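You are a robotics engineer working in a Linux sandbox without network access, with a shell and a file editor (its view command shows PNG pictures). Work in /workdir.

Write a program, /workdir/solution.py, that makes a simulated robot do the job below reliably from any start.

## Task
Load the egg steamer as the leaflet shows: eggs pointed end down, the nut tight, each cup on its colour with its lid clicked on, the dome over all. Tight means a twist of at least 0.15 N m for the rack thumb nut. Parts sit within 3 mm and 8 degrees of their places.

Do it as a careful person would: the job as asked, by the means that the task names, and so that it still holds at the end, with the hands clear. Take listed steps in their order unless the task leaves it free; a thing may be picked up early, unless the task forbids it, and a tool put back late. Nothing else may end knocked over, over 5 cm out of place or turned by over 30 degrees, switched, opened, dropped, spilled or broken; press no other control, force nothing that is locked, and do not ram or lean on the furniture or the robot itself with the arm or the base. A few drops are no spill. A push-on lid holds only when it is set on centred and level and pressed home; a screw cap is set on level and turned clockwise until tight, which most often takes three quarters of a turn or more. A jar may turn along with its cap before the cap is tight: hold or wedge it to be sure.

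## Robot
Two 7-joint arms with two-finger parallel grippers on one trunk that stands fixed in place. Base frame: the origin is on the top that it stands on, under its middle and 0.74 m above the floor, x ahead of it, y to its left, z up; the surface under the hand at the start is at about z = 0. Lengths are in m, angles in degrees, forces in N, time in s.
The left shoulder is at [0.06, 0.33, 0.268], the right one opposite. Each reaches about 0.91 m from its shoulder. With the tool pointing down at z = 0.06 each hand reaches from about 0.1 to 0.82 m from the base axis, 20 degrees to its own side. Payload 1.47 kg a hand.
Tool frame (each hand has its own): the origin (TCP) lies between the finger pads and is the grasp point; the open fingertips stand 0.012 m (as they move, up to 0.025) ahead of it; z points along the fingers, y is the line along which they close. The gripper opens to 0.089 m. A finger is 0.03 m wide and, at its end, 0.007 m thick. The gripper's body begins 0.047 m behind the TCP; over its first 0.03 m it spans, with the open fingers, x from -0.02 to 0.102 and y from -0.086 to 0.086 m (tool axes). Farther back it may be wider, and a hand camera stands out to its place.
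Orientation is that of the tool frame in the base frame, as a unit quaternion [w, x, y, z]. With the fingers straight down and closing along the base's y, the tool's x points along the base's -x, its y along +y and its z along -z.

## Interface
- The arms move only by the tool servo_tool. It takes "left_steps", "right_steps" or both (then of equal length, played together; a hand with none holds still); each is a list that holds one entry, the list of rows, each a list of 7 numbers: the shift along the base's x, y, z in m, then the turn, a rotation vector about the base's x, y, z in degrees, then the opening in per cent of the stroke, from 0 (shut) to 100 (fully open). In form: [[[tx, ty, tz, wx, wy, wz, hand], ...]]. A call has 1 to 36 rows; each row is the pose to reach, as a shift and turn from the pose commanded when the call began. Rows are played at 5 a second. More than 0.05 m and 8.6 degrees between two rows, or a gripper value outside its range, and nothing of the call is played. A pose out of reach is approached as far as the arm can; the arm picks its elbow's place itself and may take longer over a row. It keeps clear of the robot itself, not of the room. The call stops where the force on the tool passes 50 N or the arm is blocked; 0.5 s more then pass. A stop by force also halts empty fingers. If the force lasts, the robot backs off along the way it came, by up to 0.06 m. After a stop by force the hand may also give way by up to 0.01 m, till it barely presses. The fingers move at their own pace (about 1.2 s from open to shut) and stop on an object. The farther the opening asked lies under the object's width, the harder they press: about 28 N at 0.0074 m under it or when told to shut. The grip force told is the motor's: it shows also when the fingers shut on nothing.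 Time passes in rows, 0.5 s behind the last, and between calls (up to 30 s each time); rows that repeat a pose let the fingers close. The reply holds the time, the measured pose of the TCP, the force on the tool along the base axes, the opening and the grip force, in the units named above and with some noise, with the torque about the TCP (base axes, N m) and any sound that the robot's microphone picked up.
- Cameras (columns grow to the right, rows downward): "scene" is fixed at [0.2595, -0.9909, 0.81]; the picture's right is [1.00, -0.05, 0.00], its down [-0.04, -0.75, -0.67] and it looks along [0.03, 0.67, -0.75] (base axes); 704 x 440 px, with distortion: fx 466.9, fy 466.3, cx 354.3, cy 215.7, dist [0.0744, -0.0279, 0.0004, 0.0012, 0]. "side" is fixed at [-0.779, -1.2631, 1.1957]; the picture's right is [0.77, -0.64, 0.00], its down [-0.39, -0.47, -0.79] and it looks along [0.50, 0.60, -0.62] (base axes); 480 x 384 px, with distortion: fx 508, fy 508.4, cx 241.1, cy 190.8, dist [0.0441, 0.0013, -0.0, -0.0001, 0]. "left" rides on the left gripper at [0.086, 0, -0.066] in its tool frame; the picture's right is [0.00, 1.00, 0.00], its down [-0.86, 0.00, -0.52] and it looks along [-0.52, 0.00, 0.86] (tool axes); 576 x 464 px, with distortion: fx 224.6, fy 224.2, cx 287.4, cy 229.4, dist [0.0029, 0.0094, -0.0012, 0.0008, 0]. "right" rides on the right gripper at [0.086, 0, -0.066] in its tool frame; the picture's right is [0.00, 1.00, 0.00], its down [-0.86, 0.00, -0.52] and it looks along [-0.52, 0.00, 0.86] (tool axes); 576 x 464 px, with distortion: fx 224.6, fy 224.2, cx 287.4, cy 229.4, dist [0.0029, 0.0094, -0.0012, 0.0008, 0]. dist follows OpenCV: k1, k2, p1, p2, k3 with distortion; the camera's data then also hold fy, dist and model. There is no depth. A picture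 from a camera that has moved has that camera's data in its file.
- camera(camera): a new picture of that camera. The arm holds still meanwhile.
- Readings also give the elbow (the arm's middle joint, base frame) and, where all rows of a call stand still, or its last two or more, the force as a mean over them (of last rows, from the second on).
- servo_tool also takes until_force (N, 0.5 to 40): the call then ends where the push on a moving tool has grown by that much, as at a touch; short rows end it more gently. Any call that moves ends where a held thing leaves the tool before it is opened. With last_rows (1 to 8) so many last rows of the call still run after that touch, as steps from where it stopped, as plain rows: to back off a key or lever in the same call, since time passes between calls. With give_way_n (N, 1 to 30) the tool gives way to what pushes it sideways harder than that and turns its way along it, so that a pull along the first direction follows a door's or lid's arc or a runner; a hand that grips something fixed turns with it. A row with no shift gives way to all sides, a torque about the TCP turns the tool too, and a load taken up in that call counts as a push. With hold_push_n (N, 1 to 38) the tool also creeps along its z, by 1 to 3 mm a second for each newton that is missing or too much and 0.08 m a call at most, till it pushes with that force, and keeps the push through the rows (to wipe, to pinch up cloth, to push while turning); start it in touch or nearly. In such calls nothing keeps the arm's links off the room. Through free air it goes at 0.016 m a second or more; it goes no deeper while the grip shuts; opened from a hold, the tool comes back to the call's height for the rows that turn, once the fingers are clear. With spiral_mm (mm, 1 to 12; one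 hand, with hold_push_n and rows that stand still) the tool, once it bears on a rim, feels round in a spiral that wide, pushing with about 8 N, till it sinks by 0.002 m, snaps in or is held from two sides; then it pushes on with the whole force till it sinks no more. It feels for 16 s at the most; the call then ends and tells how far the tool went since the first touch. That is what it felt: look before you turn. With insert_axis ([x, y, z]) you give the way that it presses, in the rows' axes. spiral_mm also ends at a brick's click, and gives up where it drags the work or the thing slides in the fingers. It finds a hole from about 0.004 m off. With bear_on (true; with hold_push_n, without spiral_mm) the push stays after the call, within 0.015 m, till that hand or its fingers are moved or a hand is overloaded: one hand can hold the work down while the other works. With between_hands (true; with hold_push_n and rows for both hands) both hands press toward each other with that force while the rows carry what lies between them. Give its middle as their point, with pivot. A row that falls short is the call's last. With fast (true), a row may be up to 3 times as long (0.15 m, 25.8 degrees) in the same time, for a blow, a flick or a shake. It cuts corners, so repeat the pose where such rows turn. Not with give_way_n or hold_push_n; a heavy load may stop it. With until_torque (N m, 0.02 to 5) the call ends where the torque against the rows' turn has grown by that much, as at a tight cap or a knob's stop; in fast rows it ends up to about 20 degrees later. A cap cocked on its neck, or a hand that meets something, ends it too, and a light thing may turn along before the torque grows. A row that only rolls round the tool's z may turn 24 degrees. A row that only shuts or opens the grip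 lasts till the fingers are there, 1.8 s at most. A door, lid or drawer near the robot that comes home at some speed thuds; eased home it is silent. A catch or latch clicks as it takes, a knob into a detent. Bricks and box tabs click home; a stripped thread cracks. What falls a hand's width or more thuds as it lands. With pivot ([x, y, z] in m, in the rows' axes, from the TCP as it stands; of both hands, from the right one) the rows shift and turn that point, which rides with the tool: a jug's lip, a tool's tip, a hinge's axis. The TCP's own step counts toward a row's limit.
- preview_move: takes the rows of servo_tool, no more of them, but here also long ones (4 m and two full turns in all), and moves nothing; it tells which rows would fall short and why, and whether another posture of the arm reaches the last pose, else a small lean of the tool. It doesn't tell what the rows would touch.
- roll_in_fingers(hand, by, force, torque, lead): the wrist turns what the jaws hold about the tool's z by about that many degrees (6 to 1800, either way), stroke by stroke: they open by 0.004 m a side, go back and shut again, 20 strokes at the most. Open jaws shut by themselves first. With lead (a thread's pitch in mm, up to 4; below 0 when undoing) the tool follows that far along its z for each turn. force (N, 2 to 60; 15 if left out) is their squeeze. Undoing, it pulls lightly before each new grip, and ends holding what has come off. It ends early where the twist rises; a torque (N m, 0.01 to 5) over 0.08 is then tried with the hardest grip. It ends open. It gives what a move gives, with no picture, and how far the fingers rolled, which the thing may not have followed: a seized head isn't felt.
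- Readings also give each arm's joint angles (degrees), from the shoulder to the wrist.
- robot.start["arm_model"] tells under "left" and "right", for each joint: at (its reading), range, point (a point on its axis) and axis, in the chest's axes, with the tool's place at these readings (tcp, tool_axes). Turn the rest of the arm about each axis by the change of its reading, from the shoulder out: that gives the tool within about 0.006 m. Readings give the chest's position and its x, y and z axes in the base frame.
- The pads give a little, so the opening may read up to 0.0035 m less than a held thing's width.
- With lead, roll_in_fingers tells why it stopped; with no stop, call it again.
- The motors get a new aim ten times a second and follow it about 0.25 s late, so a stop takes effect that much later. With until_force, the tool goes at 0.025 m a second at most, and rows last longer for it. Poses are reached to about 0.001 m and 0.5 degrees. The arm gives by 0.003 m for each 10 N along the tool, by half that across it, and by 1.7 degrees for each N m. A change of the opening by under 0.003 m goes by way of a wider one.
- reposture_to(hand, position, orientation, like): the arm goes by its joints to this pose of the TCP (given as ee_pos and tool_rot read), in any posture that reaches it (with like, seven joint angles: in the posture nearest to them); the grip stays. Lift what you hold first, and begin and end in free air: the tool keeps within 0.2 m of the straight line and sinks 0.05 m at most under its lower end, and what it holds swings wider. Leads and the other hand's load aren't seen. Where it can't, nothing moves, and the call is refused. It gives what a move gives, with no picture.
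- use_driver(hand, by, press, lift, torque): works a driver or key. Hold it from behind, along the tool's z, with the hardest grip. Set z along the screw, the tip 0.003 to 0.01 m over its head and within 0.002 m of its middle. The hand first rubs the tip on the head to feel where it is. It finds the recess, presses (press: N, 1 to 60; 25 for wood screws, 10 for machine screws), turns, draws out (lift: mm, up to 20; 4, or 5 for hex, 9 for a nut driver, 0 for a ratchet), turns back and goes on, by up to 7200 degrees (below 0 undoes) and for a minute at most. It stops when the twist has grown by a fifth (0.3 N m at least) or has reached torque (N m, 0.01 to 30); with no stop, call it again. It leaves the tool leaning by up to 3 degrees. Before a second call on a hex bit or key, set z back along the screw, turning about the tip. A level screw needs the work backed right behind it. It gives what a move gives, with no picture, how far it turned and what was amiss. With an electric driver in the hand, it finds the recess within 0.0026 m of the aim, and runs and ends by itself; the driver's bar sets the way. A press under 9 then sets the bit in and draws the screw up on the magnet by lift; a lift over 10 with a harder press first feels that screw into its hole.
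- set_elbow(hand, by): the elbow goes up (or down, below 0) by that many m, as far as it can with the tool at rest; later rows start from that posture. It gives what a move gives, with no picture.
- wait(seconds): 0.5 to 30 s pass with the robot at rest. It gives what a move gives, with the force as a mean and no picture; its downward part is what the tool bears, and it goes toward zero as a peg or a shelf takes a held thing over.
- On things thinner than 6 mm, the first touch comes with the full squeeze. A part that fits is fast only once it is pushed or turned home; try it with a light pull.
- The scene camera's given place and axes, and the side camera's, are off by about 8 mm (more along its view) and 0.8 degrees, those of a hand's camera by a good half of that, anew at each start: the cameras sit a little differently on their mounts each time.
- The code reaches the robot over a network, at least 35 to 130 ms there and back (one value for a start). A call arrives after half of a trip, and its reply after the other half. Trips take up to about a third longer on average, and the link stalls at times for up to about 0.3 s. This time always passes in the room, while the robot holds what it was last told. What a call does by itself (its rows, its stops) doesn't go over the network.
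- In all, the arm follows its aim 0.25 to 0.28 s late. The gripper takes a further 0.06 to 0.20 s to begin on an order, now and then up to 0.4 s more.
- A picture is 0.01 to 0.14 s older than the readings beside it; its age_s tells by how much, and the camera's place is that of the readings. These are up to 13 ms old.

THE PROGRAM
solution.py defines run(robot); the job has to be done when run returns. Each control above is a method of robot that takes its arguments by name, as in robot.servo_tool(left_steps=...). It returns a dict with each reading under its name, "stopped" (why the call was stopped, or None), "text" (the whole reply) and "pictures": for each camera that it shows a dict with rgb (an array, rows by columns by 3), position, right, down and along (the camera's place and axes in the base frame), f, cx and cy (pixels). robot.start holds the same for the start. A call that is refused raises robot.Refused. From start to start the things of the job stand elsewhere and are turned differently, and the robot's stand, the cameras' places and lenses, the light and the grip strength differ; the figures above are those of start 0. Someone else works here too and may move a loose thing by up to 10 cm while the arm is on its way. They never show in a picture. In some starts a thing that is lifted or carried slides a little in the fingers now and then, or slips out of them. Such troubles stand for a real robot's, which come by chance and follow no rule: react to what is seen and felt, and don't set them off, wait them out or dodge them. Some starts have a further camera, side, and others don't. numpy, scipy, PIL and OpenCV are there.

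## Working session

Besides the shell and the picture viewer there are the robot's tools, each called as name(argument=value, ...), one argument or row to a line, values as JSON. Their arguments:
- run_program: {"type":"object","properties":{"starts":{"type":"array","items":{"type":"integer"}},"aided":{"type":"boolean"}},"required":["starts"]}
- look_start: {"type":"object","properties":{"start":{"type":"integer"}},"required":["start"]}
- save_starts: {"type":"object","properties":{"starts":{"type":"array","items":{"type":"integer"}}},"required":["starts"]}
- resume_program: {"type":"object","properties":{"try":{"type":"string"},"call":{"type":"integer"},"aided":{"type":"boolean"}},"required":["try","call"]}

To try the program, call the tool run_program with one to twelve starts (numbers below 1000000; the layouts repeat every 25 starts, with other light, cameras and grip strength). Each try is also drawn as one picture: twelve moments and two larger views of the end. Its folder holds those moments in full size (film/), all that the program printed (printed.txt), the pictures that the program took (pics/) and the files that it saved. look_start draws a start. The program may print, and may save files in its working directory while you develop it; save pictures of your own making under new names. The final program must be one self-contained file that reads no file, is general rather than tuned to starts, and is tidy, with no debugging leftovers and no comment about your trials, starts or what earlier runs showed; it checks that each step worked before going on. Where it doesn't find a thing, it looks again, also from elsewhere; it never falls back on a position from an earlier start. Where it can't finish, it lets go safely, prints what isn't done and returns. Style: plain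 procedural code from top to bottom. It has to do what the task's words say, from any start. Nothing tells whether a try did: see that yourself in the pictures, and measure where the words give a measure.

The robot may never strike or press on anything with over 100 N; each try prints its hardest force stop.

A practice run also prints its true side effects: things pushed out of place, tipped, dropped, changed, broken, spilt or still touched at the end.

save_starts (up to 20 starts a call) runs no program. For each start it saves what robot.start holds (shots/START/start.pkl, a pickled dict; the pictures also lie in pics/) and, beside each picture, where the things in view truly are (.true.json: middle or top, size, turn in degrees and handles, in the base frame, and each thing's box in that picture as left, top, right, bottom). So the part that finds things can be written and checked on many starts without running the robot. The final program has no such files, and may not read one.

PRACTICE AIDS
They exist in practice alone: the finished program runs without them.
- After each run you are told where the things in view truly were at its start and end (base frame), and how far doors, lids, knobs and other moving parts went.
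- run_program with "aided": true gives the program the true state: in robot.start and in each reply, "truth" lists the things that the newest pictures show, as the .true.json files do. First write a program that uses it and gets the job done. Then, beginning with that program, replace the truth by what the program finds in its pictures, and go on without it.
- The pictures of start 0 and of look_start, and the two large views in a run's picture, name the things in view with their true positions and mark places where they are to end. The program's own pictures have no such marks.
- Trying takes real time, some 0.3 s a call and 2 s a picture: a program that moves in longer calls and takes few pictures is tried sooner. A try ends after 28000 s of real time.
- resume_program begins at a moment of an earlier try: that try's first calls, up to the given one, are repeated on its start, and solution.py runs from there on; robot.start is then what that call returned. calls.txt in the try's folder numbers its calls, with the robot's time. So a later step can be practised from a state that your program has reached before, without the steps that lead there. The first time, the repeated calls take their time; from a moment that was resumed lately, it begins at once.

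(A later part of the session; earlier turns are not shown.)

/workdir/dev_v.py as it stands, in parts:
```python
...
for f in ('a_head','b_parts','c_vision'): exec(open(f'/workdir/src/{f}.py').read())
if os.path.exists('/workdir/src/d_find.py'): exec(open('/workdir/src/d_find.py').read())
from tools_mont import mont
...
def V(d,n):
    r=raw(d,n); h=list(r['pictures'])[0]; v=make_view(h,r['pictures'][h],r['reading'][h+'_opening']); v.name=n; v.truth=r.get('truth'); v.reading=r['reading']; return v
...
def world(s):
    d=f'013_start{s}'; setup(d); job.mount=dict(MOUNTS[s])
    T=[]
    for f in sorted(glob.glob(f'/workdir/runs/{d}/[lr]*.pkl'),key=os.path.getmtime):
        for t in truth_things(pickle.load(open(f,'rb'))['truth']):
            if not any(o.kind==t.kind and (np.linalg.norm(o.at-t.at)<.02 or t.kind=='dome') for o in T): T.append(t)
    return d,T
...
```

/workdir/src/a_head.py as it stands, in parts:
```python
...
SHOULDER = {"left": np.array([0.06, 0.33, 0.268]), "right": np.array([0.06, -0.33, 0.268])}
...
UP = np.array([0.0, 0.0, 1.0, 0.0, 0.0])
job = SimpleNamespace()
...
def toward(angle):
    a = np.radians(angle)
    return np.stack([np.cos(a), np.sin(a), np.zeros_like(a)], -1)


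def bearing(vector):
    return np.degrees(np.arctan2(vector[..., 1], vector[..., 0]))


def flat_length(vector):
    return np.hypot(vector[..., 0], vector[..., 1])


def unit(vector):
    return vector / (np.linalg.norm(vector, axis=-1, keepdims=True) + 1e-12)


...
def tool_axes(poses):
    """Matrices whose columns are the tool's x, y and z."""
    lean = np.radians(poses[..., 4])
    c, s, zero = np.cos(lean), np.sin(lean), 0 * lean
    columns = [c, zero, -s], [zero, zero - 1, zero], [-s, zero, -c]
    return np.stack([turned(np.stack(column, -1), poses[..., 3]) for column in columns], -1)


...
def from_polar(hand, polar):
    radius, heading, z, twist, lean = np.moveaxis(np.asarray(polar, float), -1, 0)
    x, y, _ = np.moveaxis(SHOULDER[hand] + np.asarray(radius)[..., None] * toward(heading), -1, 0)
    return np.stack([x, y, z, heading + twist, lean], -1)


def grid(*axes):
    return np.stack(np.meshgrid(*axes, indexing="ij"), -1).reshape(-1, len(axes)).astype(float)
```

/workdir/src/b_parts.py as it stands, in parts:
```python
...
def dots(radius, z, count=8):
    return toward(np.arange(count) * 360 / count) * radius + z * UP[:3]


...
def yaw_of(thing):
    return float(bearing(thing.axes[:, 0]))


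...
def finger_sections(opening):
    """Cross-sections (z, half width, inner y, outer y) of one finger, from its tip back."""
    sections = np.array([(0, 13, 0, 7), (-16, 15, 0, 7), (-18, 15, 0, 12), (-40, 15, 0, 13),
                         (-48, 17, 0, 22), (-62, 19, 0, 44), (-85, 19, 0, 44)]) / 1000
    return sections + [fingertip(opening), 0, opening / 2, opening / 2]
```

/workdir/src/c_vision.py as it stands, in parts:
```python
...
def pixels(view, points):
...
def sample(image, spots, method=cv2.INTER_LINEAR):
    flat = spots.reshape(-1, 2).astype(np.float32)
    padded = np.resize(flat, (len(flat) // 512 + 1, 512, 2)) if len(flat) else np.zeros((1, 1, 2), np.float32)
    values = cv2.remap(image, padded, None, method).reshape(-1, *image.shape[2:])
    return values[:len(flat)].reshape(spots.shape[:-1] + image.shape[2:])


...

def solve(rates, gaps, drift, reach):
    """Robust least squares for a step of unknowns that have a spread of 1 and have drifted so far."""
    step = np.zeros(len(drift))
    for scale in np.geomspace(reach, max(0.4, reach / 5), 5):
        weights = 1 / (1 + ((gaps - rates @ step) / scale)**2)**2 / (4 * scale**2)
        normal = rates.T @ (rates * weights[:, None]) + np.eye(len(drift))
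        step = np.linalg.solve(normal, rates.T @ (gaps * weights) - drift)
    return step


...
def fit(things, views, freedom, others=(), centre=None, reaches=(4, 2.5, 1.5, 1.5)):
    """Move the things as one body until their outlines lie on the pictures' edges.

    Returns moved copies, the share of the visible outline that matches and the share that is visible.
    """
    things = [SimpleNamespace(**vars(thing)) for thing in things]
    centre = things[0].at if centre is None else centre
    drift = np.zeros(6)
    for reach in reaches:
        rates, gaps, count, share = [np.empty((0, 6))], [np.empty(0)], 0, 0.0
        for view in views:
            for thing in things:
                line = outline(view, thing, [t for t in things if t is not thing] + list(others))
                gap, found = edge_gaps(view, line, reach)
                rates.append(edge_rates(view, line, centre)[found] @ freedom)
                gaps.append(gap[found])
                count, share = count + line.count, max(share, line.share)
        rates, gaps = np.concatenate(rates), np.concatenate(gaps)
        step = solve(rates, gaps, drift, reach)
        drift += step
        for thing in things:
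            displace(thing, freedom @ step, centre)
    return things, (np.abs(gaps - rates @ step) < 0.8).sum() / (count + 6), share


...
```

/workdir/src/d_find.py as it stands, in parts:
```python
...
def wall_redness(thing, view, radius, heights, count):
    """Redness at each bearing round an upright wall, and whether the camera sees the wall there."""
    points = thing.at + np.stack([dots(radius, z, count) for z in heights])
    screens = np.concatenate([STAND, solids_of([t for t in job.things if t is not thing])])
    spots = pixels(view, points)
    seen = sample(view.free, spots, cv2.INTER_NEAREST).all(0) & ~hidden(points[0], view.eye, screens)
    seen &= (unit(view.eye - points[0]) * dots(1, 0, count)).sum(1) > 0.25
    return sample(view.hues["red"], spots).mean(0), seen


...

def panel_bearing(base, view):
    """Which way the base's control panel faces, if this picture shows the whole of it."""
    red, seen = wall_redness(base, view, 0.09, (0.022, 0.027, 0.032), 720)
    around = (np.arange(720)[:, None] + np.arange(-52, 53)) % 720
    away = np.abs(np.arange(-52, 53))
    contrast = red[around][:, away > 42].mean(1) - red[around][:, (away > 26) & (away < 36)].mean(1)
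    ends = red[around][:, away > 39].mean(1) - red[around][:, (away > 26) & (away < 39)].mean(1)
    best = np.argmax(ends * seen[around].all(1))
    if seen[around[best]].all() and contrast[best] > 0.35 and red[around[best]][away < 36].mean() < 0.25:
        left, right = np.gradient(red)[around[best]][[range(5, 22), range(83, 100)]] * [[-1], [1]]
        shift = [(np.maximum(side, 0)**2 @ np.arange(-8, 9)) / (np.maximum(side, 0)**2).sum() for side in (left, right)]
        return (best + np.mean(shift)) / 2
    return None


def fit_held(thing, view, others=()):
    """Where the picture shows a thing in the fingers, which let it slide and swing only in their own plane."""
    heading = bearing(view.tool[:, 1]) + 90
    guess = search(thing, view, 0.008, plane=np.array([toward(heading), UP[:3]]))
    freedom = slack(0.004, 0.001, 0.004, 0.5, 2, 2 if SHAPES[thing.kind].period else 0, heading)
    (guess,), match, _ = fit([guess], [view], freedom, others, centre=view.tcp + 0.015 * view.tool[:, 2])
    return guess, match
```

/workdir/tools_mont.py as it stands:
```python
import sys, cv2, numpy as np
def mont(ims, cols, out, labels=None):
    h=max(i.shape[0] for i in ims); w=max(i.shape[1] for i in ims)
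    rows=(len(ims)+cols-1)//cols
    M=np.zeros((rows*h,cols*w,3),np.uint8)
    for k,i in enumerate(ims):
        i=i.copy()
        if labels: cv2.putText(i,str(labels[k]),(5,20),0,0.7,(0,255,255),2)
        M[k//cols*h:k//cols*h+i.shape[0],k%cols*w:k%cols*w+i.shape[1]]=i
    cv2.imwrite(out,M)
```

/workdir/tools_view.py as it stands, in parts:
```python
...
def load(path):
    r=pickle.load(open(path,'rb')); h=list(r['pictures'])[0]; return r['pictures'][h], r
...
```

View /workdir/tmp/m.png

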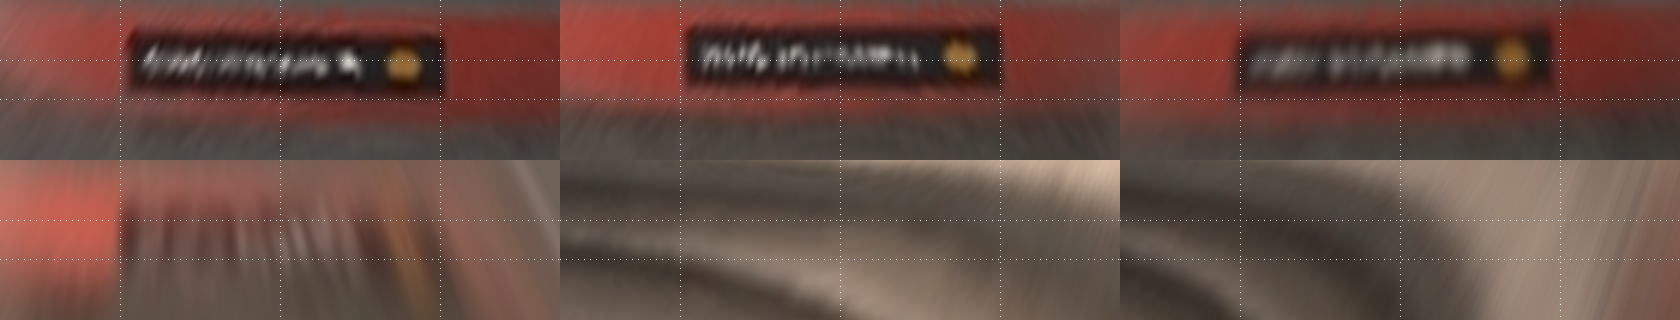

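```bash
cd /workdir; python3 - <<'E'
s=open('src/d_find.py').read()
i=s.index('def panel_bearing'); j=s.index('def fit_held')
s=s[:i]+'''def panel_bearing(base, view):
    """Which way the black panel in the base's red band faces, if this picture shows both its ends."""
    red, seen = wall_redness(base, view, 0.091, (0.024, 0.027, 0.03), 720)
    around = (np.arange(720)[:, None] + np.arange(-46, 47)) % 720
    strips = red[around]
    ends = np.array([side[:, :7].mean(1) - side[:, 7:14].mean(1) for side in (strips, strips[:, ::-1])])
    merit = ends.sum(0) * (ends.min(0) > 0.2) * (strips[:, 7:-7].mean(1) < 0.25) * seen[around].all(1)
    return merit.argmax() / 2 if merit.max() > 0.6 else None


'''+s[j:]
s=s.replace("sum(1) > 0.25\n    return sample","sum(1) > 0.15\n    return sample")
open('src/d_find.py','w').write(s)
s=open('src/c_vision.py').read()
s=s.replace("def solve(rates, gaps, drift, reach):","def solve(rates, gaps, drift, reach, trust=1.0):").replace("weights = 1 / (1 + ((gaps","weights = trust / (1 + ((gaps")
s=s.replace("        step = solve(rates, gaps, drift, reach)\n","        step = solve(rates, gaps, drift, reach, trust=min(1, 40 / (len(gaps) + 1)))\n")
open('src/c_vision.py','w').write(s)
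E
cat > src/e_room.py <<'E'

# ---------------------------------------------------------- room and reach

def slab(low, high, spacing):
    """Points on the faces of a box."""
    points = grid(*[np.linspace(a, b, int(np.ceil((b - a) / spacing)) + 1) for a, b in zip(low, high)])
    return points[(np.isclose(points, low) | np.isclose(points, high)).any(1)]


def hand_points(opening):
    """Points on the skin of the fingers, the gripper's body and the camera, in the tool frame."""
    sections = finger_sections(opening)
    levels = np.sort(np.r_[sections[:, 0], sections[0, 0] - [0.005, 0.01, 0.023, 0.029, 0.035, 0.055, 0.073]])
    rims = []
    for z, x, inner, outer in np.column_stack([np.interp(levels, sections[::-1, 0], column[::-1])
                                               for column in sections.T]):
        rims.append(grid(np.linspace(-x, x, 5), [-outer, -inner, inner, outer], [z]))
    body = [slab((-x, -y, z), (x, y, z), 0.02) for z, x, y in
            ((-0.047, 0.02, 0.04), (-0.07, 0.038, 0.055), (-0.09, 0.04, 0.058), (-0.11, 0.04, 0.06))]
    wrist = [dots(radius, z, 12) for z, radius in ((-0.13, 0.058), (-0.16, 0.055), (-0.2, 0.05), (-0.25, 0.06))]
    camera = [slab((0.066, -0.019, -0.088), (0.106, 0.019, -0.045), 0.012),
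              grid([0.055], [-0.015, 0.015], [-0.095, -0.11])]
    return np.concatenate(rims + body + wrist + camera)


def clearance(points, poses, solids):
    """For each pose: the least distance from these tool points to the cylinders, and their least height."""
    poses = np.atleast_2d(poses)
    placed = (poses[:, None, :3] + points @ tool_axes(poses).transpose(0, 2, 1)).astype(np.float32)
    x, y, z = np.moveaxis(placed, -1, 0)
    least, lowest = np.full(len(poses), 0.03), z.min(1)
    for cx, cy, radius, _, top in solids:
        near = (np.hypot(poses[:, 0] - cx, poses[:, 1] - cy) < radius + 0.27) & (lowest < top + 0.03)
        if near.any():
            gaps = np.maximum(np.hypot(x[near] - cx, y[near] - cy) - radius, z[near] - top)
            least[near] = np.minimum(least[near], gaps.min(1))
    return least, lowest


def arm_shape(hand, poses):
    """Distance from shoulder to wrist, and the angle between forearm and tool, with the elbow up."""
    axis = tool_axes(poses)[..., 2]
    hinge = poses[..., :3] - 0.2468 * axis - SHOULDER[hand]
    forearm = toward(bearing(hinge))
    for _ in range(4):
        wrist = hinge - 0.076 * unit(forearm - axis * (forearm * axis).sum(-1, keepdims=True))
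        span = np.linalg.norm(wrist, axis=-1)
        bend = np.arccos(np.clip((span**2 + 0.3512**2 - 0.2977**2) / (2 * span * 0.3512), -1, 1))
        slope = np.arctan2(wrist[..., 2], flat_length(wrist)) - bend - np.radians(12.75)
        forearm = toward(bearing(wrist)) * np.cos(slope)[..., None] + np.sin(slope)[..., None] * UP[:3]
    return span, np.degrees(np.arccos((forearm * axis).sum(-1)))

E
cat >> dev_v.py <<'E'
exec(open('/workdir/src/e_room.py').read())
E
python3 - <<'E'
from dev_v import *
import re
for s in (10,11,15):
    d,T=world(s); job.things=T; v=V(d,'lb0'); b=[t for t in T if t.kind=='base'][0]; print(panel_bearing(b,v), (yaw_of(b)-90)%360)
D=[]
for f in glob.glob('runs/013_*/prev.pkl'): D+=pickle.load(open(f,'rb'))
print(len(D)); ex=[d for d in D if 'every row' not in d[4]]
print(ex[0][4]); print(ex[7][4])
P=from_polar('right',np.array([[r,-30,z,tw,le] for r,z,tw,le,_ in D])); span,j6=arm_shape('right',P)
pts=hand_points(.089); print(len(pts))
col=np.array([[.06,-.33,.048,0,.16],[.06,-.33,.06,0,.33]])
placed=P[:,None,:3]+pts@tool_axes(P).transpose(0,2,1)
dist=flat_length(placed-SHOULDER['right']); low=np.where(placed[...,2]<.16,dist,9).min(1); hi=np.where((placed[...,2]>=.16)&(placed[...,2]<.36),dist,9).min(1)
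rows=[]
for k,(r,z,tw,le,t) in enumerate(D):
    short=[int(x) for x in re.findall(r'row (\d+)',t)]
    ok='every row' in t; last_ok=ok or (4 not in short)
    if r<.3 and abs(tw)<140 and j6[k]>20: rows.append((ok,r,z,tw,le,span[k],j6[k],low[k],hi[k],t))
rows.sort(key=lambda a:a[7])
for a in rows:
    if (a[7]<.1 and a[5]>.125 and a[0]) : print('OK ',np.array(a[1:9]).round(3))
print()
for a in rows:
    if not a[0] and a[5]>.125 and a[7]>.06: print('BAD',np.array(a[1:9]).round(3),re.sub(r'\s+',' ',a[9])[:150].split('short')[-1][:95])
E
```

```text
None 189.0
None 199.0
None 195.0
660
right hand would fall short: row 3, 4 (row 3: the arm is stretched; short by 0.091 m and 0.0 degrees; no clear posture reaches the last pose from here; it does with the tool turned by [3.0, -30.0, 0.0] degrees about the base axes)
right hand would fall short: row 3, 4 (row 3: the arm would meet the robot's body; short by 0.062 m and 0.0 degrees; no clear posture reaches the last pose from here)
550
OK  [ 0.141  0.096 69.41  20.     0.141 70.054  0.066  0.072]
OK  [  0.152   0.069 -75.815  20.      0.13   58.736   0.07    0.095]
OK  [  0.084   0.102 -10.207  40.      0.198  80.767   0.072   0.099]
OK  [  0.1     0.13  -24.243  20.      0.161  86.619   0.075   0.08 ]
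OK  [ 0.124  0.145 51.923 30.     0.2   85.83   0.075  0.08 ]
OK  [  0.159   0.108 -85.488  30.      0.162  71.531   0.076   0.073]
OK  [ 0.131  0.151 59.3    0.     0.141 87.768  0.076  0.053]
OK  [ 0.143  0.075 71.798 40.     0.19  68.081  0.078  0.106]
OK  [ 0.135  0.141 69.658 30.     0.187 83.823  0.079  0.067]
OK  [  0.125   0.119 -44.478  20.      0.162  78.731   0.081   0.084]
OK  [ 0.17   0.121 95.617 40.     0.176 76.168  0.082  0.08 ]
OK  [  0.149   0.077 -71.649  40.      0.195  68.038   0.083   0.112]
OK  [  0.101   0.1   -13.845  20.      0.144  78.801   0.085   0.087]
OK  [ 0.123  0.114 36.541 20.     0.162 77.546  0.085  0.089]
OK  [ 0.14   0.13  62.65  20.     0.167 78.772  0.085  0.073]
OK  [  0.122   0.039 -33.443  20.      0.129  53.087   0.087   0.106]
OK  [  0.122   0.07  -31.64   30.      0.178  65.77    0.087   0.114]
OK  [ 0.165  0.113 77.784 10.     0.14  67.55   0.087  0.077]
OK  [ 0.121  0.144 30.48  40.     0.24  87.838  0.088  0.1  ]
OK  [ 0.132  0.132 42.408 30.     0.206 81.498  0.088  0.103]
OK  [  0.127   0.158 -35.866  20.      0.196  86.51    0.09    0.092]
OK  [  0.142   0.155 -61.734  10.      0.167  82.889   0.09    0.068]
OK  [ 0.133  0.132 40.706 20.     0.179 79.816  0.091  0.094]
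OK  [  0.146   0.135 -56.703   0.      0.134  79.841   0.092   0.07 ]
OK  [ 0.169  0.075 79.502 40.     0.197 65.388  0.092  0.123]
OK  [ 0.105  0.051  7.862 40.     0.206 65.34   0.092  0.144]
OK  [ 0.136  0.101 41.294 30.     0.194 73.017  0.093  0.109]
OK  [  0.17    0.097 -79.258  40.      0.202  70.66    0.093   0.102]
OK  [  0.147   0.121 -63.891  30.      0.191  76.654   0.093   0.085]
OK  [ 0.135  0.085 40.055 20.     0.153 67.01   0.093  0.097]
OK  [  0.113   0.111 -13.383  40.      0.226  80.627   0.094   0.126]
OK  [ 0.179  0.056 86.712 40.     0.189 58.984  0.094  0.129]
OK  [ 0.124  0.12  24.701 40.     0.235 82.086  0.095  0.126]
OK  [ 0.151  0.126 60.247  0.     0.129 75.982  0.095  0.071]
OK  [ 0.123  0.071 24.012 30.     0.183 65.898  0.095  0.123]
OK  [  0.135   0.106 -34.14   40.      0.234  78.014   0.097   0.129]
OK  [ 0.156  0.141 74.872  0.     0.144 76.754  0.097  0.066]
OK  [  0.139   0.088 -37.711  40.      0.23   73.287   0.098   0.129]
OK  [  0.169   0.104 -56.868  10.      0.15   63.496   0.098   0.1  ]
OK  [  0.155   0.126 -66.519  10.      0.149  73.254   0.099   0.075]
OK  [ 0.146  0.061 47.354 30.     0.186 60.587  0.099  0.129]

BAD [ 0.117  0.154 64.     0.     0.139 93.852  0.06   0.036]  by 0.023 m and 0.0 degrees; no clear posture reaches the last
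BAD [  0.112   0.098 -59.02   30.      0.159  76.585   0.06    0.072]  by 0.006 m and 0.0 degrees; no clear posture reaches the last
BAD [ 0.082  0.16  21.967 20.     0.175 97.364  0.061  0.064]  by 0.06 m and 0.0 degrees; no clear posture reaches the last pos
BAD [ 0.109  0.141 50.631 10.     0.142 91.526  0.062  0.052]  by 0.008 m and 0.0 degrees; no clear posture reaches the last
BAD [  0.092   0.118 -30.929  30.      0.174  84.252   0.062   0.081]  by 0.005 m and 0.0 degrees; no clear posture reaches the last
BAD [  0.11    0.095 -52.074  30.      0.162  75.471   0.062   0.077]  by 0.005 m and 0.0 degrees; no clear posture reaches the last
BAD [ 0.104  0.12  42.401 40.     0.207 83.731  0.062  0.091]  by 0.088 m and 0.0 degrees; no clear posture reaches the last po
BAD [  0.117   0.115 -69.875  40.      0.186  82.044   0.062   0.061]  by 0.104 m and 0.0 degrees; no clear posture reaches the last po
BAD [  0.104   0.149 -43.941  10.      0.149  93.861   0.063   0.052]  by 0.011 m and 0.0 degrees; no clear posture reaches the last
BAD [ 0.104  0.101 41.565 30.     0.168 77.802  0.063  0.081]  by 0.12 m and 0.0 degrees; no clear posture reaches the last pos
BAD [  0.112   0.099 -51.141  40.      0.198  77.459   0.064   0.092]  by 0.102 m and 0.0 degrees; no clear posture reaches the last po
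BAD [ 0.123  0.146 66.717 20.     0.165 86.99   0.067  0.054]  by 0.01 m and 0.0 degrees; no clear posture reaches the last 
BAD [ 0.093  0.062 24.088 30.     0.153 67.056  0.068  0.095]  by 0.11 m and 0.0 degrees; no clear posture reaches the last pos
BAD [ 0.126  0.144 96.653 10.     0.133 90.039  0.068  0.037]  by 0.029 m and 0.0 degrees; no clear posture reaches the last
BAD [ 0.089  0.126 18.731 30.     0.18  86.31   0.069  0.087]  by 0.04 m and 0.0 degrees; no clear posture reaches the last pos
BAD [  0.097   0.156 -28.24   20.      0.179  93.015   0.069   0.073]  by 0.038 m and 0.0 degrees; no clear posture reaches the last po
BAD [  0.1     0.101 -29.677  20.      0.139  80.352   0.07    0.075]  by 0.088 m and 0.0 degrees; no clear posture reaches the last po
BAD [  0.106   0.127 -37.389  10.      0.132  89.543   0.071   0.06 ]  by 0.003 m and 0.0 degrees; no clear posture reaches the last
BAD [  0.129   0.149 -69.599  20.      0.168  86.131   0.072   0.055]  by 0.023 m and 0.0 degrees; no clear posture reaches the last po
BAD [ 0.132  0.034 69.207 40.     0.182 57.349  0.073  0.132]  by 0.069 m and 0.0 degrees; no clear posture reaches the last po
BAD [ 0.13   0.15  67.084 10.     0.154 86.166  0.073  0.051]  by 0.004 m and 0.0 degrees; no clear posture reaches the last po
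BAD [  0.103   0.087 -27.454  40.      0.204  75.19    0.074   0.108]  by 0.006 m and 0.0 degrees; no clear posture reaches the last po
BAD [ 0.105  0.044 28.285 30.     0.158 59.259  0.075  0.116]  by 0.053 m and 0.0 degrees; no clear posture reaches the last po
BAD [ 0.129  0.156 71.954 10.     0.156 87.833  0.075  0.045]  by 0.009 m and 0.0 degrees; no clear posture reaches the last
BAD [  0.129   0.129 -63.86   30.      0.182  81.826   0.075   0.071]  by 0.042 m and 0.0 degrees; no clear posture reaches the last po
BAD [ 0.084  0.153 -4.795 20.     0.172 95.101  0.077  0.073]  by 0.053 m and 0.0 degrees; no clear posture reaches the last po
BAD [  0.125   0.152 -45.561  10.      0.161  86.931   0.082   0.071]  by 0.046 m and 0.0 degrees; another posture of the arm reache
BAD [  0.111   0.134 -26.831  20.      0.171  84.657   0.083   0.088]  by 0.036 m and 0.0 degrees; another posture of the arm reache
BAD [  0.137   0.156 -78.976  20.      0.17   86.13    0.083   0.052]  by 0.043 m and 0.0 degrees; another posture of the arm reache
BAD [ 0.13   0.033 36.483 20.     0.134 49.47   0.092  0.112]  by 0.024 m and 0.0 degrees; another posture of the arm reaches t
BAD [  0.135   0.122 -41.901  10.      0.143  78.056   0.093   0.083]  by 0.032 m and 0.0 degrees; another posture of the arm reache
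BAD [  0.134   0.072 -38.14   30.      0.186  65.182   0.094   0.119]  by 0.018 m and 0.0 degrees; another posture of the arm reaches t
BAD [  0.145   0.101 -50.321  30.      0.194  71.769   0.096   0.109]  by 0.021 m and 0.0 degrees; another posture of the arm reache
BAD [  0.149   0.056 -54.377  40.      0.217  64.062   0.098   0.141]  by 0.01 m and 0.0 degrees; another posture of the arm reaches th
BAD [ 0.107  0.131  1.843 10.     0.141 88.47   0.101  0.073]  by 0.089 m and 0.0 degrees; another posture of the arm reaches t
BAD [  0.142   0.066 -38.415  20.      0.153  59.313   0.102   0.109]  by 0.011 m and 0.0 degrees; another posture of the arm reache
BAD [ 0.115  0.107 -8.742 10.     0.126 81.133  0.102  0.081]  by 0.023 m and 0.0 degrees; another posture of the arm reache
BAD [ 0.159  0.139 63.218  0.     0.144 75.379  0.102  0.075]  by 0.006 m and 0.0 degrees; another posture of the arm reaches t
BAD [  0.141   0.145 -29.41    0.      0.14   83.068   0.109   0.083]  by 0.022 m and 0.0 degrees; another posture of the arm reache
BAD [  0.203   0.033 -54.736   0.      0.127  27.279   0.125   0.143]  by 0.082 m and 0.0 degrees; another posture of the arm reaches t
BAD [  0.169   0.116 -31.774   0.      0.133  66.822   0.127   0.108]  by 0.027 m and 0.0 degrees; another posture of the arm reaches t
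BAD [ 0.167  0.037  5.08  10.     0.137 41.749  0.141  0.132]  by 0.073 m and 0.0 degrees; another posture of the arm reaches t
```

```bash
cd /workdir; python3 - <<'E'
from dev_v import *
for s in (10,11,15):
    d,T=world(s); job.things=T; v=V(d,'lb0'); b=[t for t in T if t.kind=='base'][0]
    for r in (.091,.09):
        red,seen=wall_redness(b,v,r,(.024,.027,.03),720); k=int((yaw_of(b)-90)%360*2)
        print(s,red[np.arange(k-48,k+49,4)%720].round(2),seen[np.arange(k-48,k+49,12)%720]*1)
E
```

```text
10 [0.5  0.57 0.54 0.39 0.26 0.26 0.25 0.29 0.28 0.28 0.26 0.26 0.25 0.23 0.26 0.25 0.25 0.23 0.24 0.41 0.46 0.32 0.51 0.81 0.82] [1 1 1 1 1 1 1 1 1]
10 [0.65 0.68 0.57 0.32 0.14 0.13 0.14 0.15 0.13 0.12 0.1  0.12 0.11 0.1  0.11 0.12 0.11 0.09 0.13 0.33 0.38 0.23 0.43 0.81 0.85] [1 1 1 1 1 1 1 1 1]
11 [0.71 0.76 0.69 0.47 0.39 0.36 0.37 0.38 0.4  0.41 0.35 0.35 0.36 0.37 0.35 0.32 0.31 0.35 0.37 0.48 0.51 0.39 0.56 0.7  0.67] [1 1 1 1 1 1 1 1 1]
11 [0.81 0.82 0.65 0.3  0.2  0.18 0.2  0.2  0.22 0.22 0.18 0.19 0.18 0.19 0.17 0.17 0.16 0.18 0.23 0.38 0.42 0.3  0.51 0.74 0.74] [1 1 1 1 1 1 1 1 1]
15 [0.73 0.71 0.51 0.27 0.26 0.25 0.27 0.29 0.26 0.28 0.3  0.26 0.29 0.3  0.31 0.33 0.32 0.35 0.43 0.48 0.44 0.48 0.69 0.73 0.74] [1 1 1 1 1 1 1 1 1]
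15 [0.78 0.7  0.42 0.15 0.12 0.11 0.13 0.16 0.13 0.14 0.16 0.12 0.15 0.15 0.15 0.18 0.17 0.22 0.34 0.41 0.36 0.37 0.68 0.78 0.79] [1 1 1 1 1 1 1 1 1]
```

```bash
cd /workdir; python3 - <<'E'
s=open('src/d_find.py').read()
s=s.replace("wall_redness(base, view, 0.091, (0.024, 0.027, 0.03), 720)","wall_redness(base, view, 0.0902, (0.027, 0.03), 720)").replace("(strips[:, 7:-7].mean(1) < 0.25)","(strips[:, 7:-7].mean(1) < 0.33)").replace("merit.max() > 0.6","merit.max() > 0.5").replace("(ends.min(0) > 0.2)","(ends.min(0) > 0.17)")
open('src/d_find.py','w').write(s)
E
python3 - <<'E'
from dev_v import *
ims=[];L=[]
for s in (2,4,6,8,9,10,11,15):
    d,T=world(s); job.things=T
    if s>9: v=V(d,'lb0'); b=[t for t in T if t.kind=='base'][0]; print(panel_bearing(b,v), (yaw_of(b)-90)%360)
    xs,ys=np.arange(.75,.25,-.002),np.arange(.5,-.3,-.002); P=grid(xs,ys,[0]).reshape(len(xs),len(ys),3)
    A=[sample(V(d,n).lens['rgb'],pixels(V(d,n),P)) for n in ('ls-25','rs25')]
    im=np.where((P[...,1]>.12)[...,None],A[0],A[1])[...,::-1].copy()
    for x in (.5,.6): im[int((.75-x)/.002),::3]=(0,0,255)
    im[::3,250]=(0,0,255)
    ims.append(im); L.append(s)
mont(ims,4,'tmp/m.png',L)
E
```

```text
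190.0 189.0
199.5 199.0
194.5 195.0
```

View /workdir/tmp/m.png

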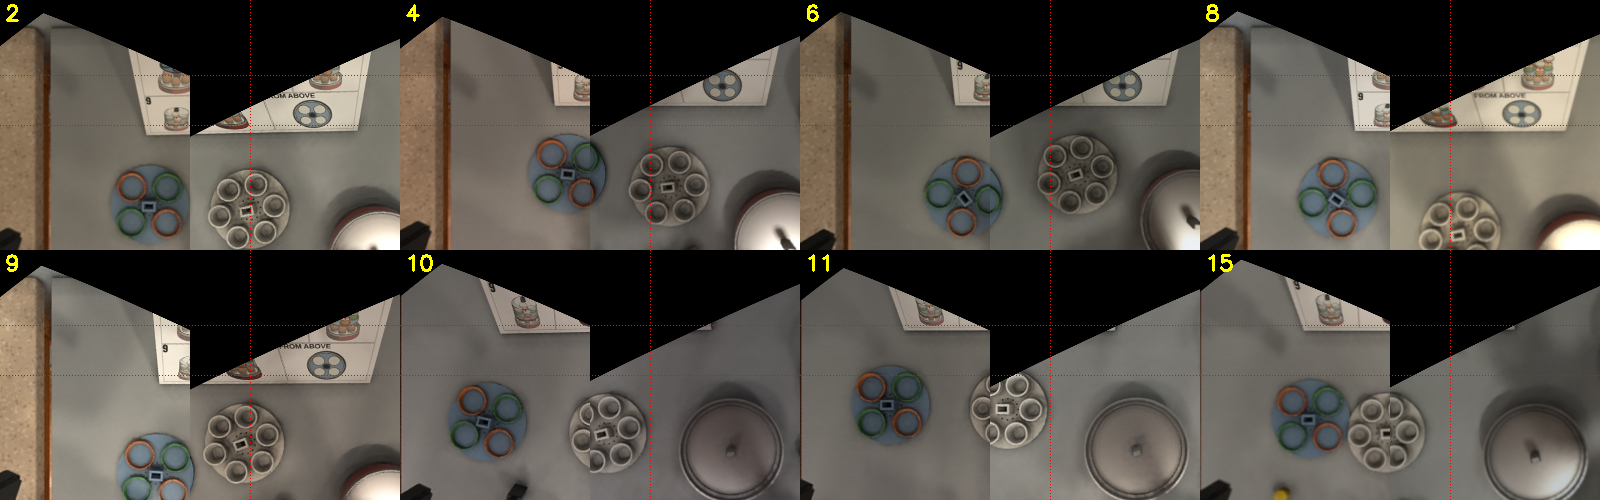

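```bash
cd /workdir; ls; cat src/a_head.py src/b_parts.py
```

```text
dev_ba.py
dev_core.py
dev_dims.py
dev_fing.py
dev_sec.py
dev_v.py
lib_move.py
pics
runs
shots
solution.py
src
start0
tmp
tools_mont.py
tools_view.py
"""Load the egg steamer as its leaflet shows.

Order of work: egg rack, six eggs, tier post, cup rack, thumb nut, four cups,
four lids, dome. Parts are found by fitting their outlines to the pictures of
the hand cameras. Every part is looked at again before it is gripped, while it
is held and after it is set down.

Lengths are in m and angles in degrees. A hand pose is [x, y, z, yaw, lean]:
yaw is the direction in which the hand's camera stands out, and lean tips the
hand about the line along which its fingers close, camera downward.
"""
import re
from types import SimpleNamespace

import cv2
import numpy as np
from scipy.spatial.transform import Rotation

HANDS = ("left", "right")
OTHER = {"left": "right", "right": "left"}
SHOULDER = {"left": np.array([0.06, 0.33, 0.268]), "right": np.array([0.06, -0.33, 0.268])}
STROKE = 0.089
CAMERA_AT = np.array([0.0864, 0.0, -0.0661])
CAMERA_AXES = np.array([[0.0, -0.8559, -0.5171], [1.0, 0.0, 0.0], [0.0, -0.5171, 0.8559]])
AREA = np.array([[-0.02, -0.82], [0.68, 0.44]])
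# The robot's own trunk and arm columns, as upright cylinders (x, y, radius, bottom, top).
STAND = np.array([[0.0, 0.0, 0.054, 0, 0.06], [0.022, 0.0, 0.04, 0.06, 0.112], [-0.02, 0.0, 0.04, 0.06, 0.112],
                  [-0.07, 0.0, 0.04, 0.06, 0.5]]
                 + [[0.06, y, *rest] for y in (0.33, -0.33)
                    for rest in ((0.063, 0, 0.014), (0.048, 0, 0.16), (0.06, 0.16, 0.33))])
UP = np.array([0.0, 0.0, 1.0, 0.0, 0.0])

job = SimpleNamespace()


class Trouble(Exception):
    """A step did not go as it should."""


# ---------------------------------------------------------------- geometry

def wrap(angle, period=360):
    return (angle + period / 2) % period - period / 2


def toward(angle):
    a = np.radians(angle)
    return np.stack([np.cos(a), np.sin(a), np.zeros_like(a)], -1)


def bearing(vector):
    return np.degrees(np.arctan2(vector[..., 1], vector[..., 0]))


def flat_length(vector):
    return np.hypot(vector[..., 0], vector[..., 1])


def unit(vector):
    return vector / (np.linalg.norm(vector, axis=-1, keepdims=True) + 1e-12)


def turned(points, angle):
    c, s = np.cos(np.radians(angle)), np.sin(np.radians(angle))
    x, y = c * points[..., 0] - s * points[..., 1], s * points[..., 0] + c * points[..., 1]
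    return np.stack([x, y, points[..., 2] + 0 * x], -1)


def tool_axes(poses):
    """Matrices whose columns are the tool's x, y and z."""
    lean = np.radians(poses[..., 4])
    c, s, zero = np.cos(lean), np.sin(lean), 0 * lean
    columns = [c, zero, -s], [zero, zero - 1, zero], [-s, zero, -c]
    return np.stack([turned(np.stack(column, -1), poses[..., 3]) for column in columns], -1)


def to_polar(hand, poses):
    """Poses as radius, heading, height, wrist twist and lean about the hand's shoulder."""
    out = poses[..., :3] - SHOULDER[hand]
    heading = bearing(out)
    twist = wrap(poses[..., 3] - heading)
    return np.stack([flat_length(out), heading, poses[..., 2], twist, poses[..., 4]], -1)


def from_polar(hand, polar):
    radius, heading, z, twist, lean = np.moveaxis(np.asarray(polar, float), -1, 0)
    x, y, _ = np.moveaxis(SHOULDER[hand] + np.asarray(radius)[..., None] * toward(heading), -1, 0)
    return np.stack([x, y, z, heading + twist, lean], -1)


def grid(*axes):
    return np.stack(np.meshgrid(*axes, indexing="ij"), -1).reshape(-1, len(axes)).astype(float)


# ------------------------------------------------------------------- parts

def lathe(*profile, at=(0, 0, 0)):
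    """Points on a round body, from (radius, height) pairs."""
    ring = toward(np.arange(0, 360, 6.0))
    return np.concatenate([ring * radius + at + z * UP[:3] for radius, z in profile])


def block(half_x, half_y, *heights):
    return grid([-half_x, half_x], [-half_y, half_y], heights)


def dots(radius, z, count=8):
    return toward(np.arange(count) * 360 / count) * radius + z * UP[:3]


def shape(edges, solids, marks, period=0, masks_itself=False, **hues):
    """What a part looks like and what room it takes.

    Edges are convex bodies, each with the colour step from outside its outline to inside. Solids
    are upright cylinders (x, y, radius, height) that hold the part. At its marks it shows hues
    within the given ranges. Period is the turn after which it looks the same, 0 for a round part.
    """
    return SimpleNamespace(edges=edges, solids=np.array(solids, float), marks=marks, hues=hues,
                           period=period, masks_itself=masks_itself, radius=solids[0][2])


LIGHT, DARK, ANY = (1, 0, 0), (-1, 0, 0), (0, 0, 0)
RED, NOT_RED, YELLOW, BLUE = (0, 1, 0), (0, -1, 0), (0, 0, 1), (0, -0.4, -0.9)
TINT = {"orange": (0, 0.7, 0.7), "green": (0, -0.7, 0.7)}
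GREY = {"red": (-0.09, 0.12), "yellow": (-0.18, 0.2)}
EGG_SEATS, CUP_SEATS = dots(0.0531, 0, 6), turned(dots(0.049, 0, 4), 45)
CUP_COLOURS = ("green", "orange", "green", "orange")
EGG_PROFILE = [(0.0212 * np.sin(a) * (1 + 0.15 * np.cos(a)), 0.0323 + 0.029 * np.cos(a))
               for a in np.linspace(0, np.pi, 25)]

SHAPES = {
    "base": shape(
        [(lathe((0.0897, 0.011), (0.0897, 0.0387)), RED), (lathe((0.0903, 0.04), (0.0903, 0.0546)), ANY)],
        [(0, 0, 0.09, 0.054), (0, 0, 0.009, 0.078)],
        dots(0.09, 0.025, 24), masks_itself=True, red=(0.5, 2), yellow=(0.1, 0.65)),
    "egg rack": shape(
        [(lathe((radius, 0.0194), at=seat), step)
         for seat in EGG_SEATS for radius, step in ((0.0217, LIGHT), (0.0185, DARK))],
        [(0, 0, 0.078, 0.0042), (0, 0, 0.016, 0.02)] + [(x, y, 0.0217, 0.0194) for x, y, _ in EGG_SEATS],
        np.r_[dots(0.035, 0.015), dots(0.065, 0.015, 12)], period=60, grain=(0.03, 0.2), **GREY),
    "hub": shape([(block(0.013, 0.0095, 0.02), LIGHT), (block(0.0085, 0.005, 0.016), DARK)], [(0, 0, 0.016, 0.02)], None),
    "egg": shape(
        [(lathe(*EGG_PROFILE), TINT["orange"])],
        [(0, 0, 0.0215, 0.046), (0, 0, 0.02, 0.052), (0, 0, 0.017, 0.057), (0, 0, 0.012, 0.0613)],
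        dots(0.015, 0.037), red=(0.3, 0.58), yellow=(0.3, 0.68)),
    "post": shape(
        [(block(0.0128, 0.0091, 0, 0.0475), DARK)],
        [(0, 0, 0.016, 0.048), (0, 0, 0.009, 0.068), (0, 0, 0.005, 0.082)],
        np.r_[dots(0.007, 0.005, 4), dots(0.007, 0.045, 4)], period=180, light=(0, 0.6), **GREY),
    "cup rack": shape(
        [(lathe((0.0276, 0.0043), (0.0276, 0.011), at=seat), TINT[colour])
         for seat, colour in zip(CUP_SEATS, CUP_COLOURS)] + [(lathe((0.077, 0), (0.077, 0.0043)), BLUE)],
        [(0, 0, 0.077, 0.0043), (0, 0, 0.016, 0.02)] + [(x, y, 0.0276, 0.011) for x, y, _ in CUP_SEATS],
        np.r_[dots(0.035, 0.004), dots(0.065, 0.004, 12)], period=180, masks_itself=True,
        red=(-0.35, -0.06), yellow=(-0.6, -0.12)),
    "nut": shape(
        [(lathe((0.0124, 0), (0.0124, 0.0172)), YELLOW), (lathe((0.0124, 0.0172)), (0.5, 0, 0.85))], [(0, 0, 0.0128, 0.018)],
        dots(0.008, 0.014), red=(0.05, 0.38), yellow=(0.5, 1.5)),
    "cup": shape(
        [(lathe((0.021, 0), (0.023, 0.0297)), YELLOW)], [(0, 0, 0.023, 0.03)],
        dots(0.014, 0.027), red=(-0.03, 0.34), yellow=(0.2, 0.65)),
    "lid": shape(
        [(lathe((0.0265, 0.0103)), LIGHT)], [(0, 0, 0.0265, 0.0103)],
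        dots(0.02, 0.0103), light=(1.08, 9), **GREY),
    "dome": shape(
        [(lathe((0.085, 0), (0.085, 0.0082)), (-0.4, 0.9, 0)), (lathe((0.0178, 0.1238), (0.0153, 0.148)), DARK)],
        [(0, 0, 0.085, 0.112), (0, 0, 0.065, 0.124), (0, 0, 0.018, 0.149)],
        dots(0.011, 0.142), light=(0, 0.65), **GREY),
}


def new_thing(kind, at, yaw=0.0):
    return SimpleNamespace(kind=kind, at=np.array(at, float), axes=turned(np.eye(3), yaw).T)


def yaw_of(thing):
    return float(bearing(thing.axes[:, 0]))


def solids_of(things):
    """Upright cylinders (x, y, radius, bottom, top) that hold these things."""
    rows = [np.empty((0, 5))]
    for thing in things:
        solids = SHAPES[thing.kind].solids
        centres = thing.at + (solids[:, :3] * [1, 1, 0]) @ thing.axes.T
        rows.append(np.column_stack([centres[:, :2], solids[:, 2], centres[:, 2], centres[:, 2] + solids[:, 3]]))
    return np.concatenate(rows)


def fingertip(opening):
    """How far the fingertips stand ahead of the TCP."""
    return np.sqrt(0.055**2 - (opening / 2 - 0.009)**2) - 0.030


def finger_sections(opening):
    """Cross-sections (z, half width, inner y, outer y) of one finger, from its tip back."""
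    sections = np.array([(0, 13, 0, 7), (-16, 15, 0, 7), (-18, 15, 0, 12), (-40, 15, 0, 13),
                         (-48, 17, 0, 22), (-62, 19, 0, 44), (-85, 19, 0, 44)]) / 1000
    return sections + [fingertip(opening), 0, opening / 2, opening / 2]
```

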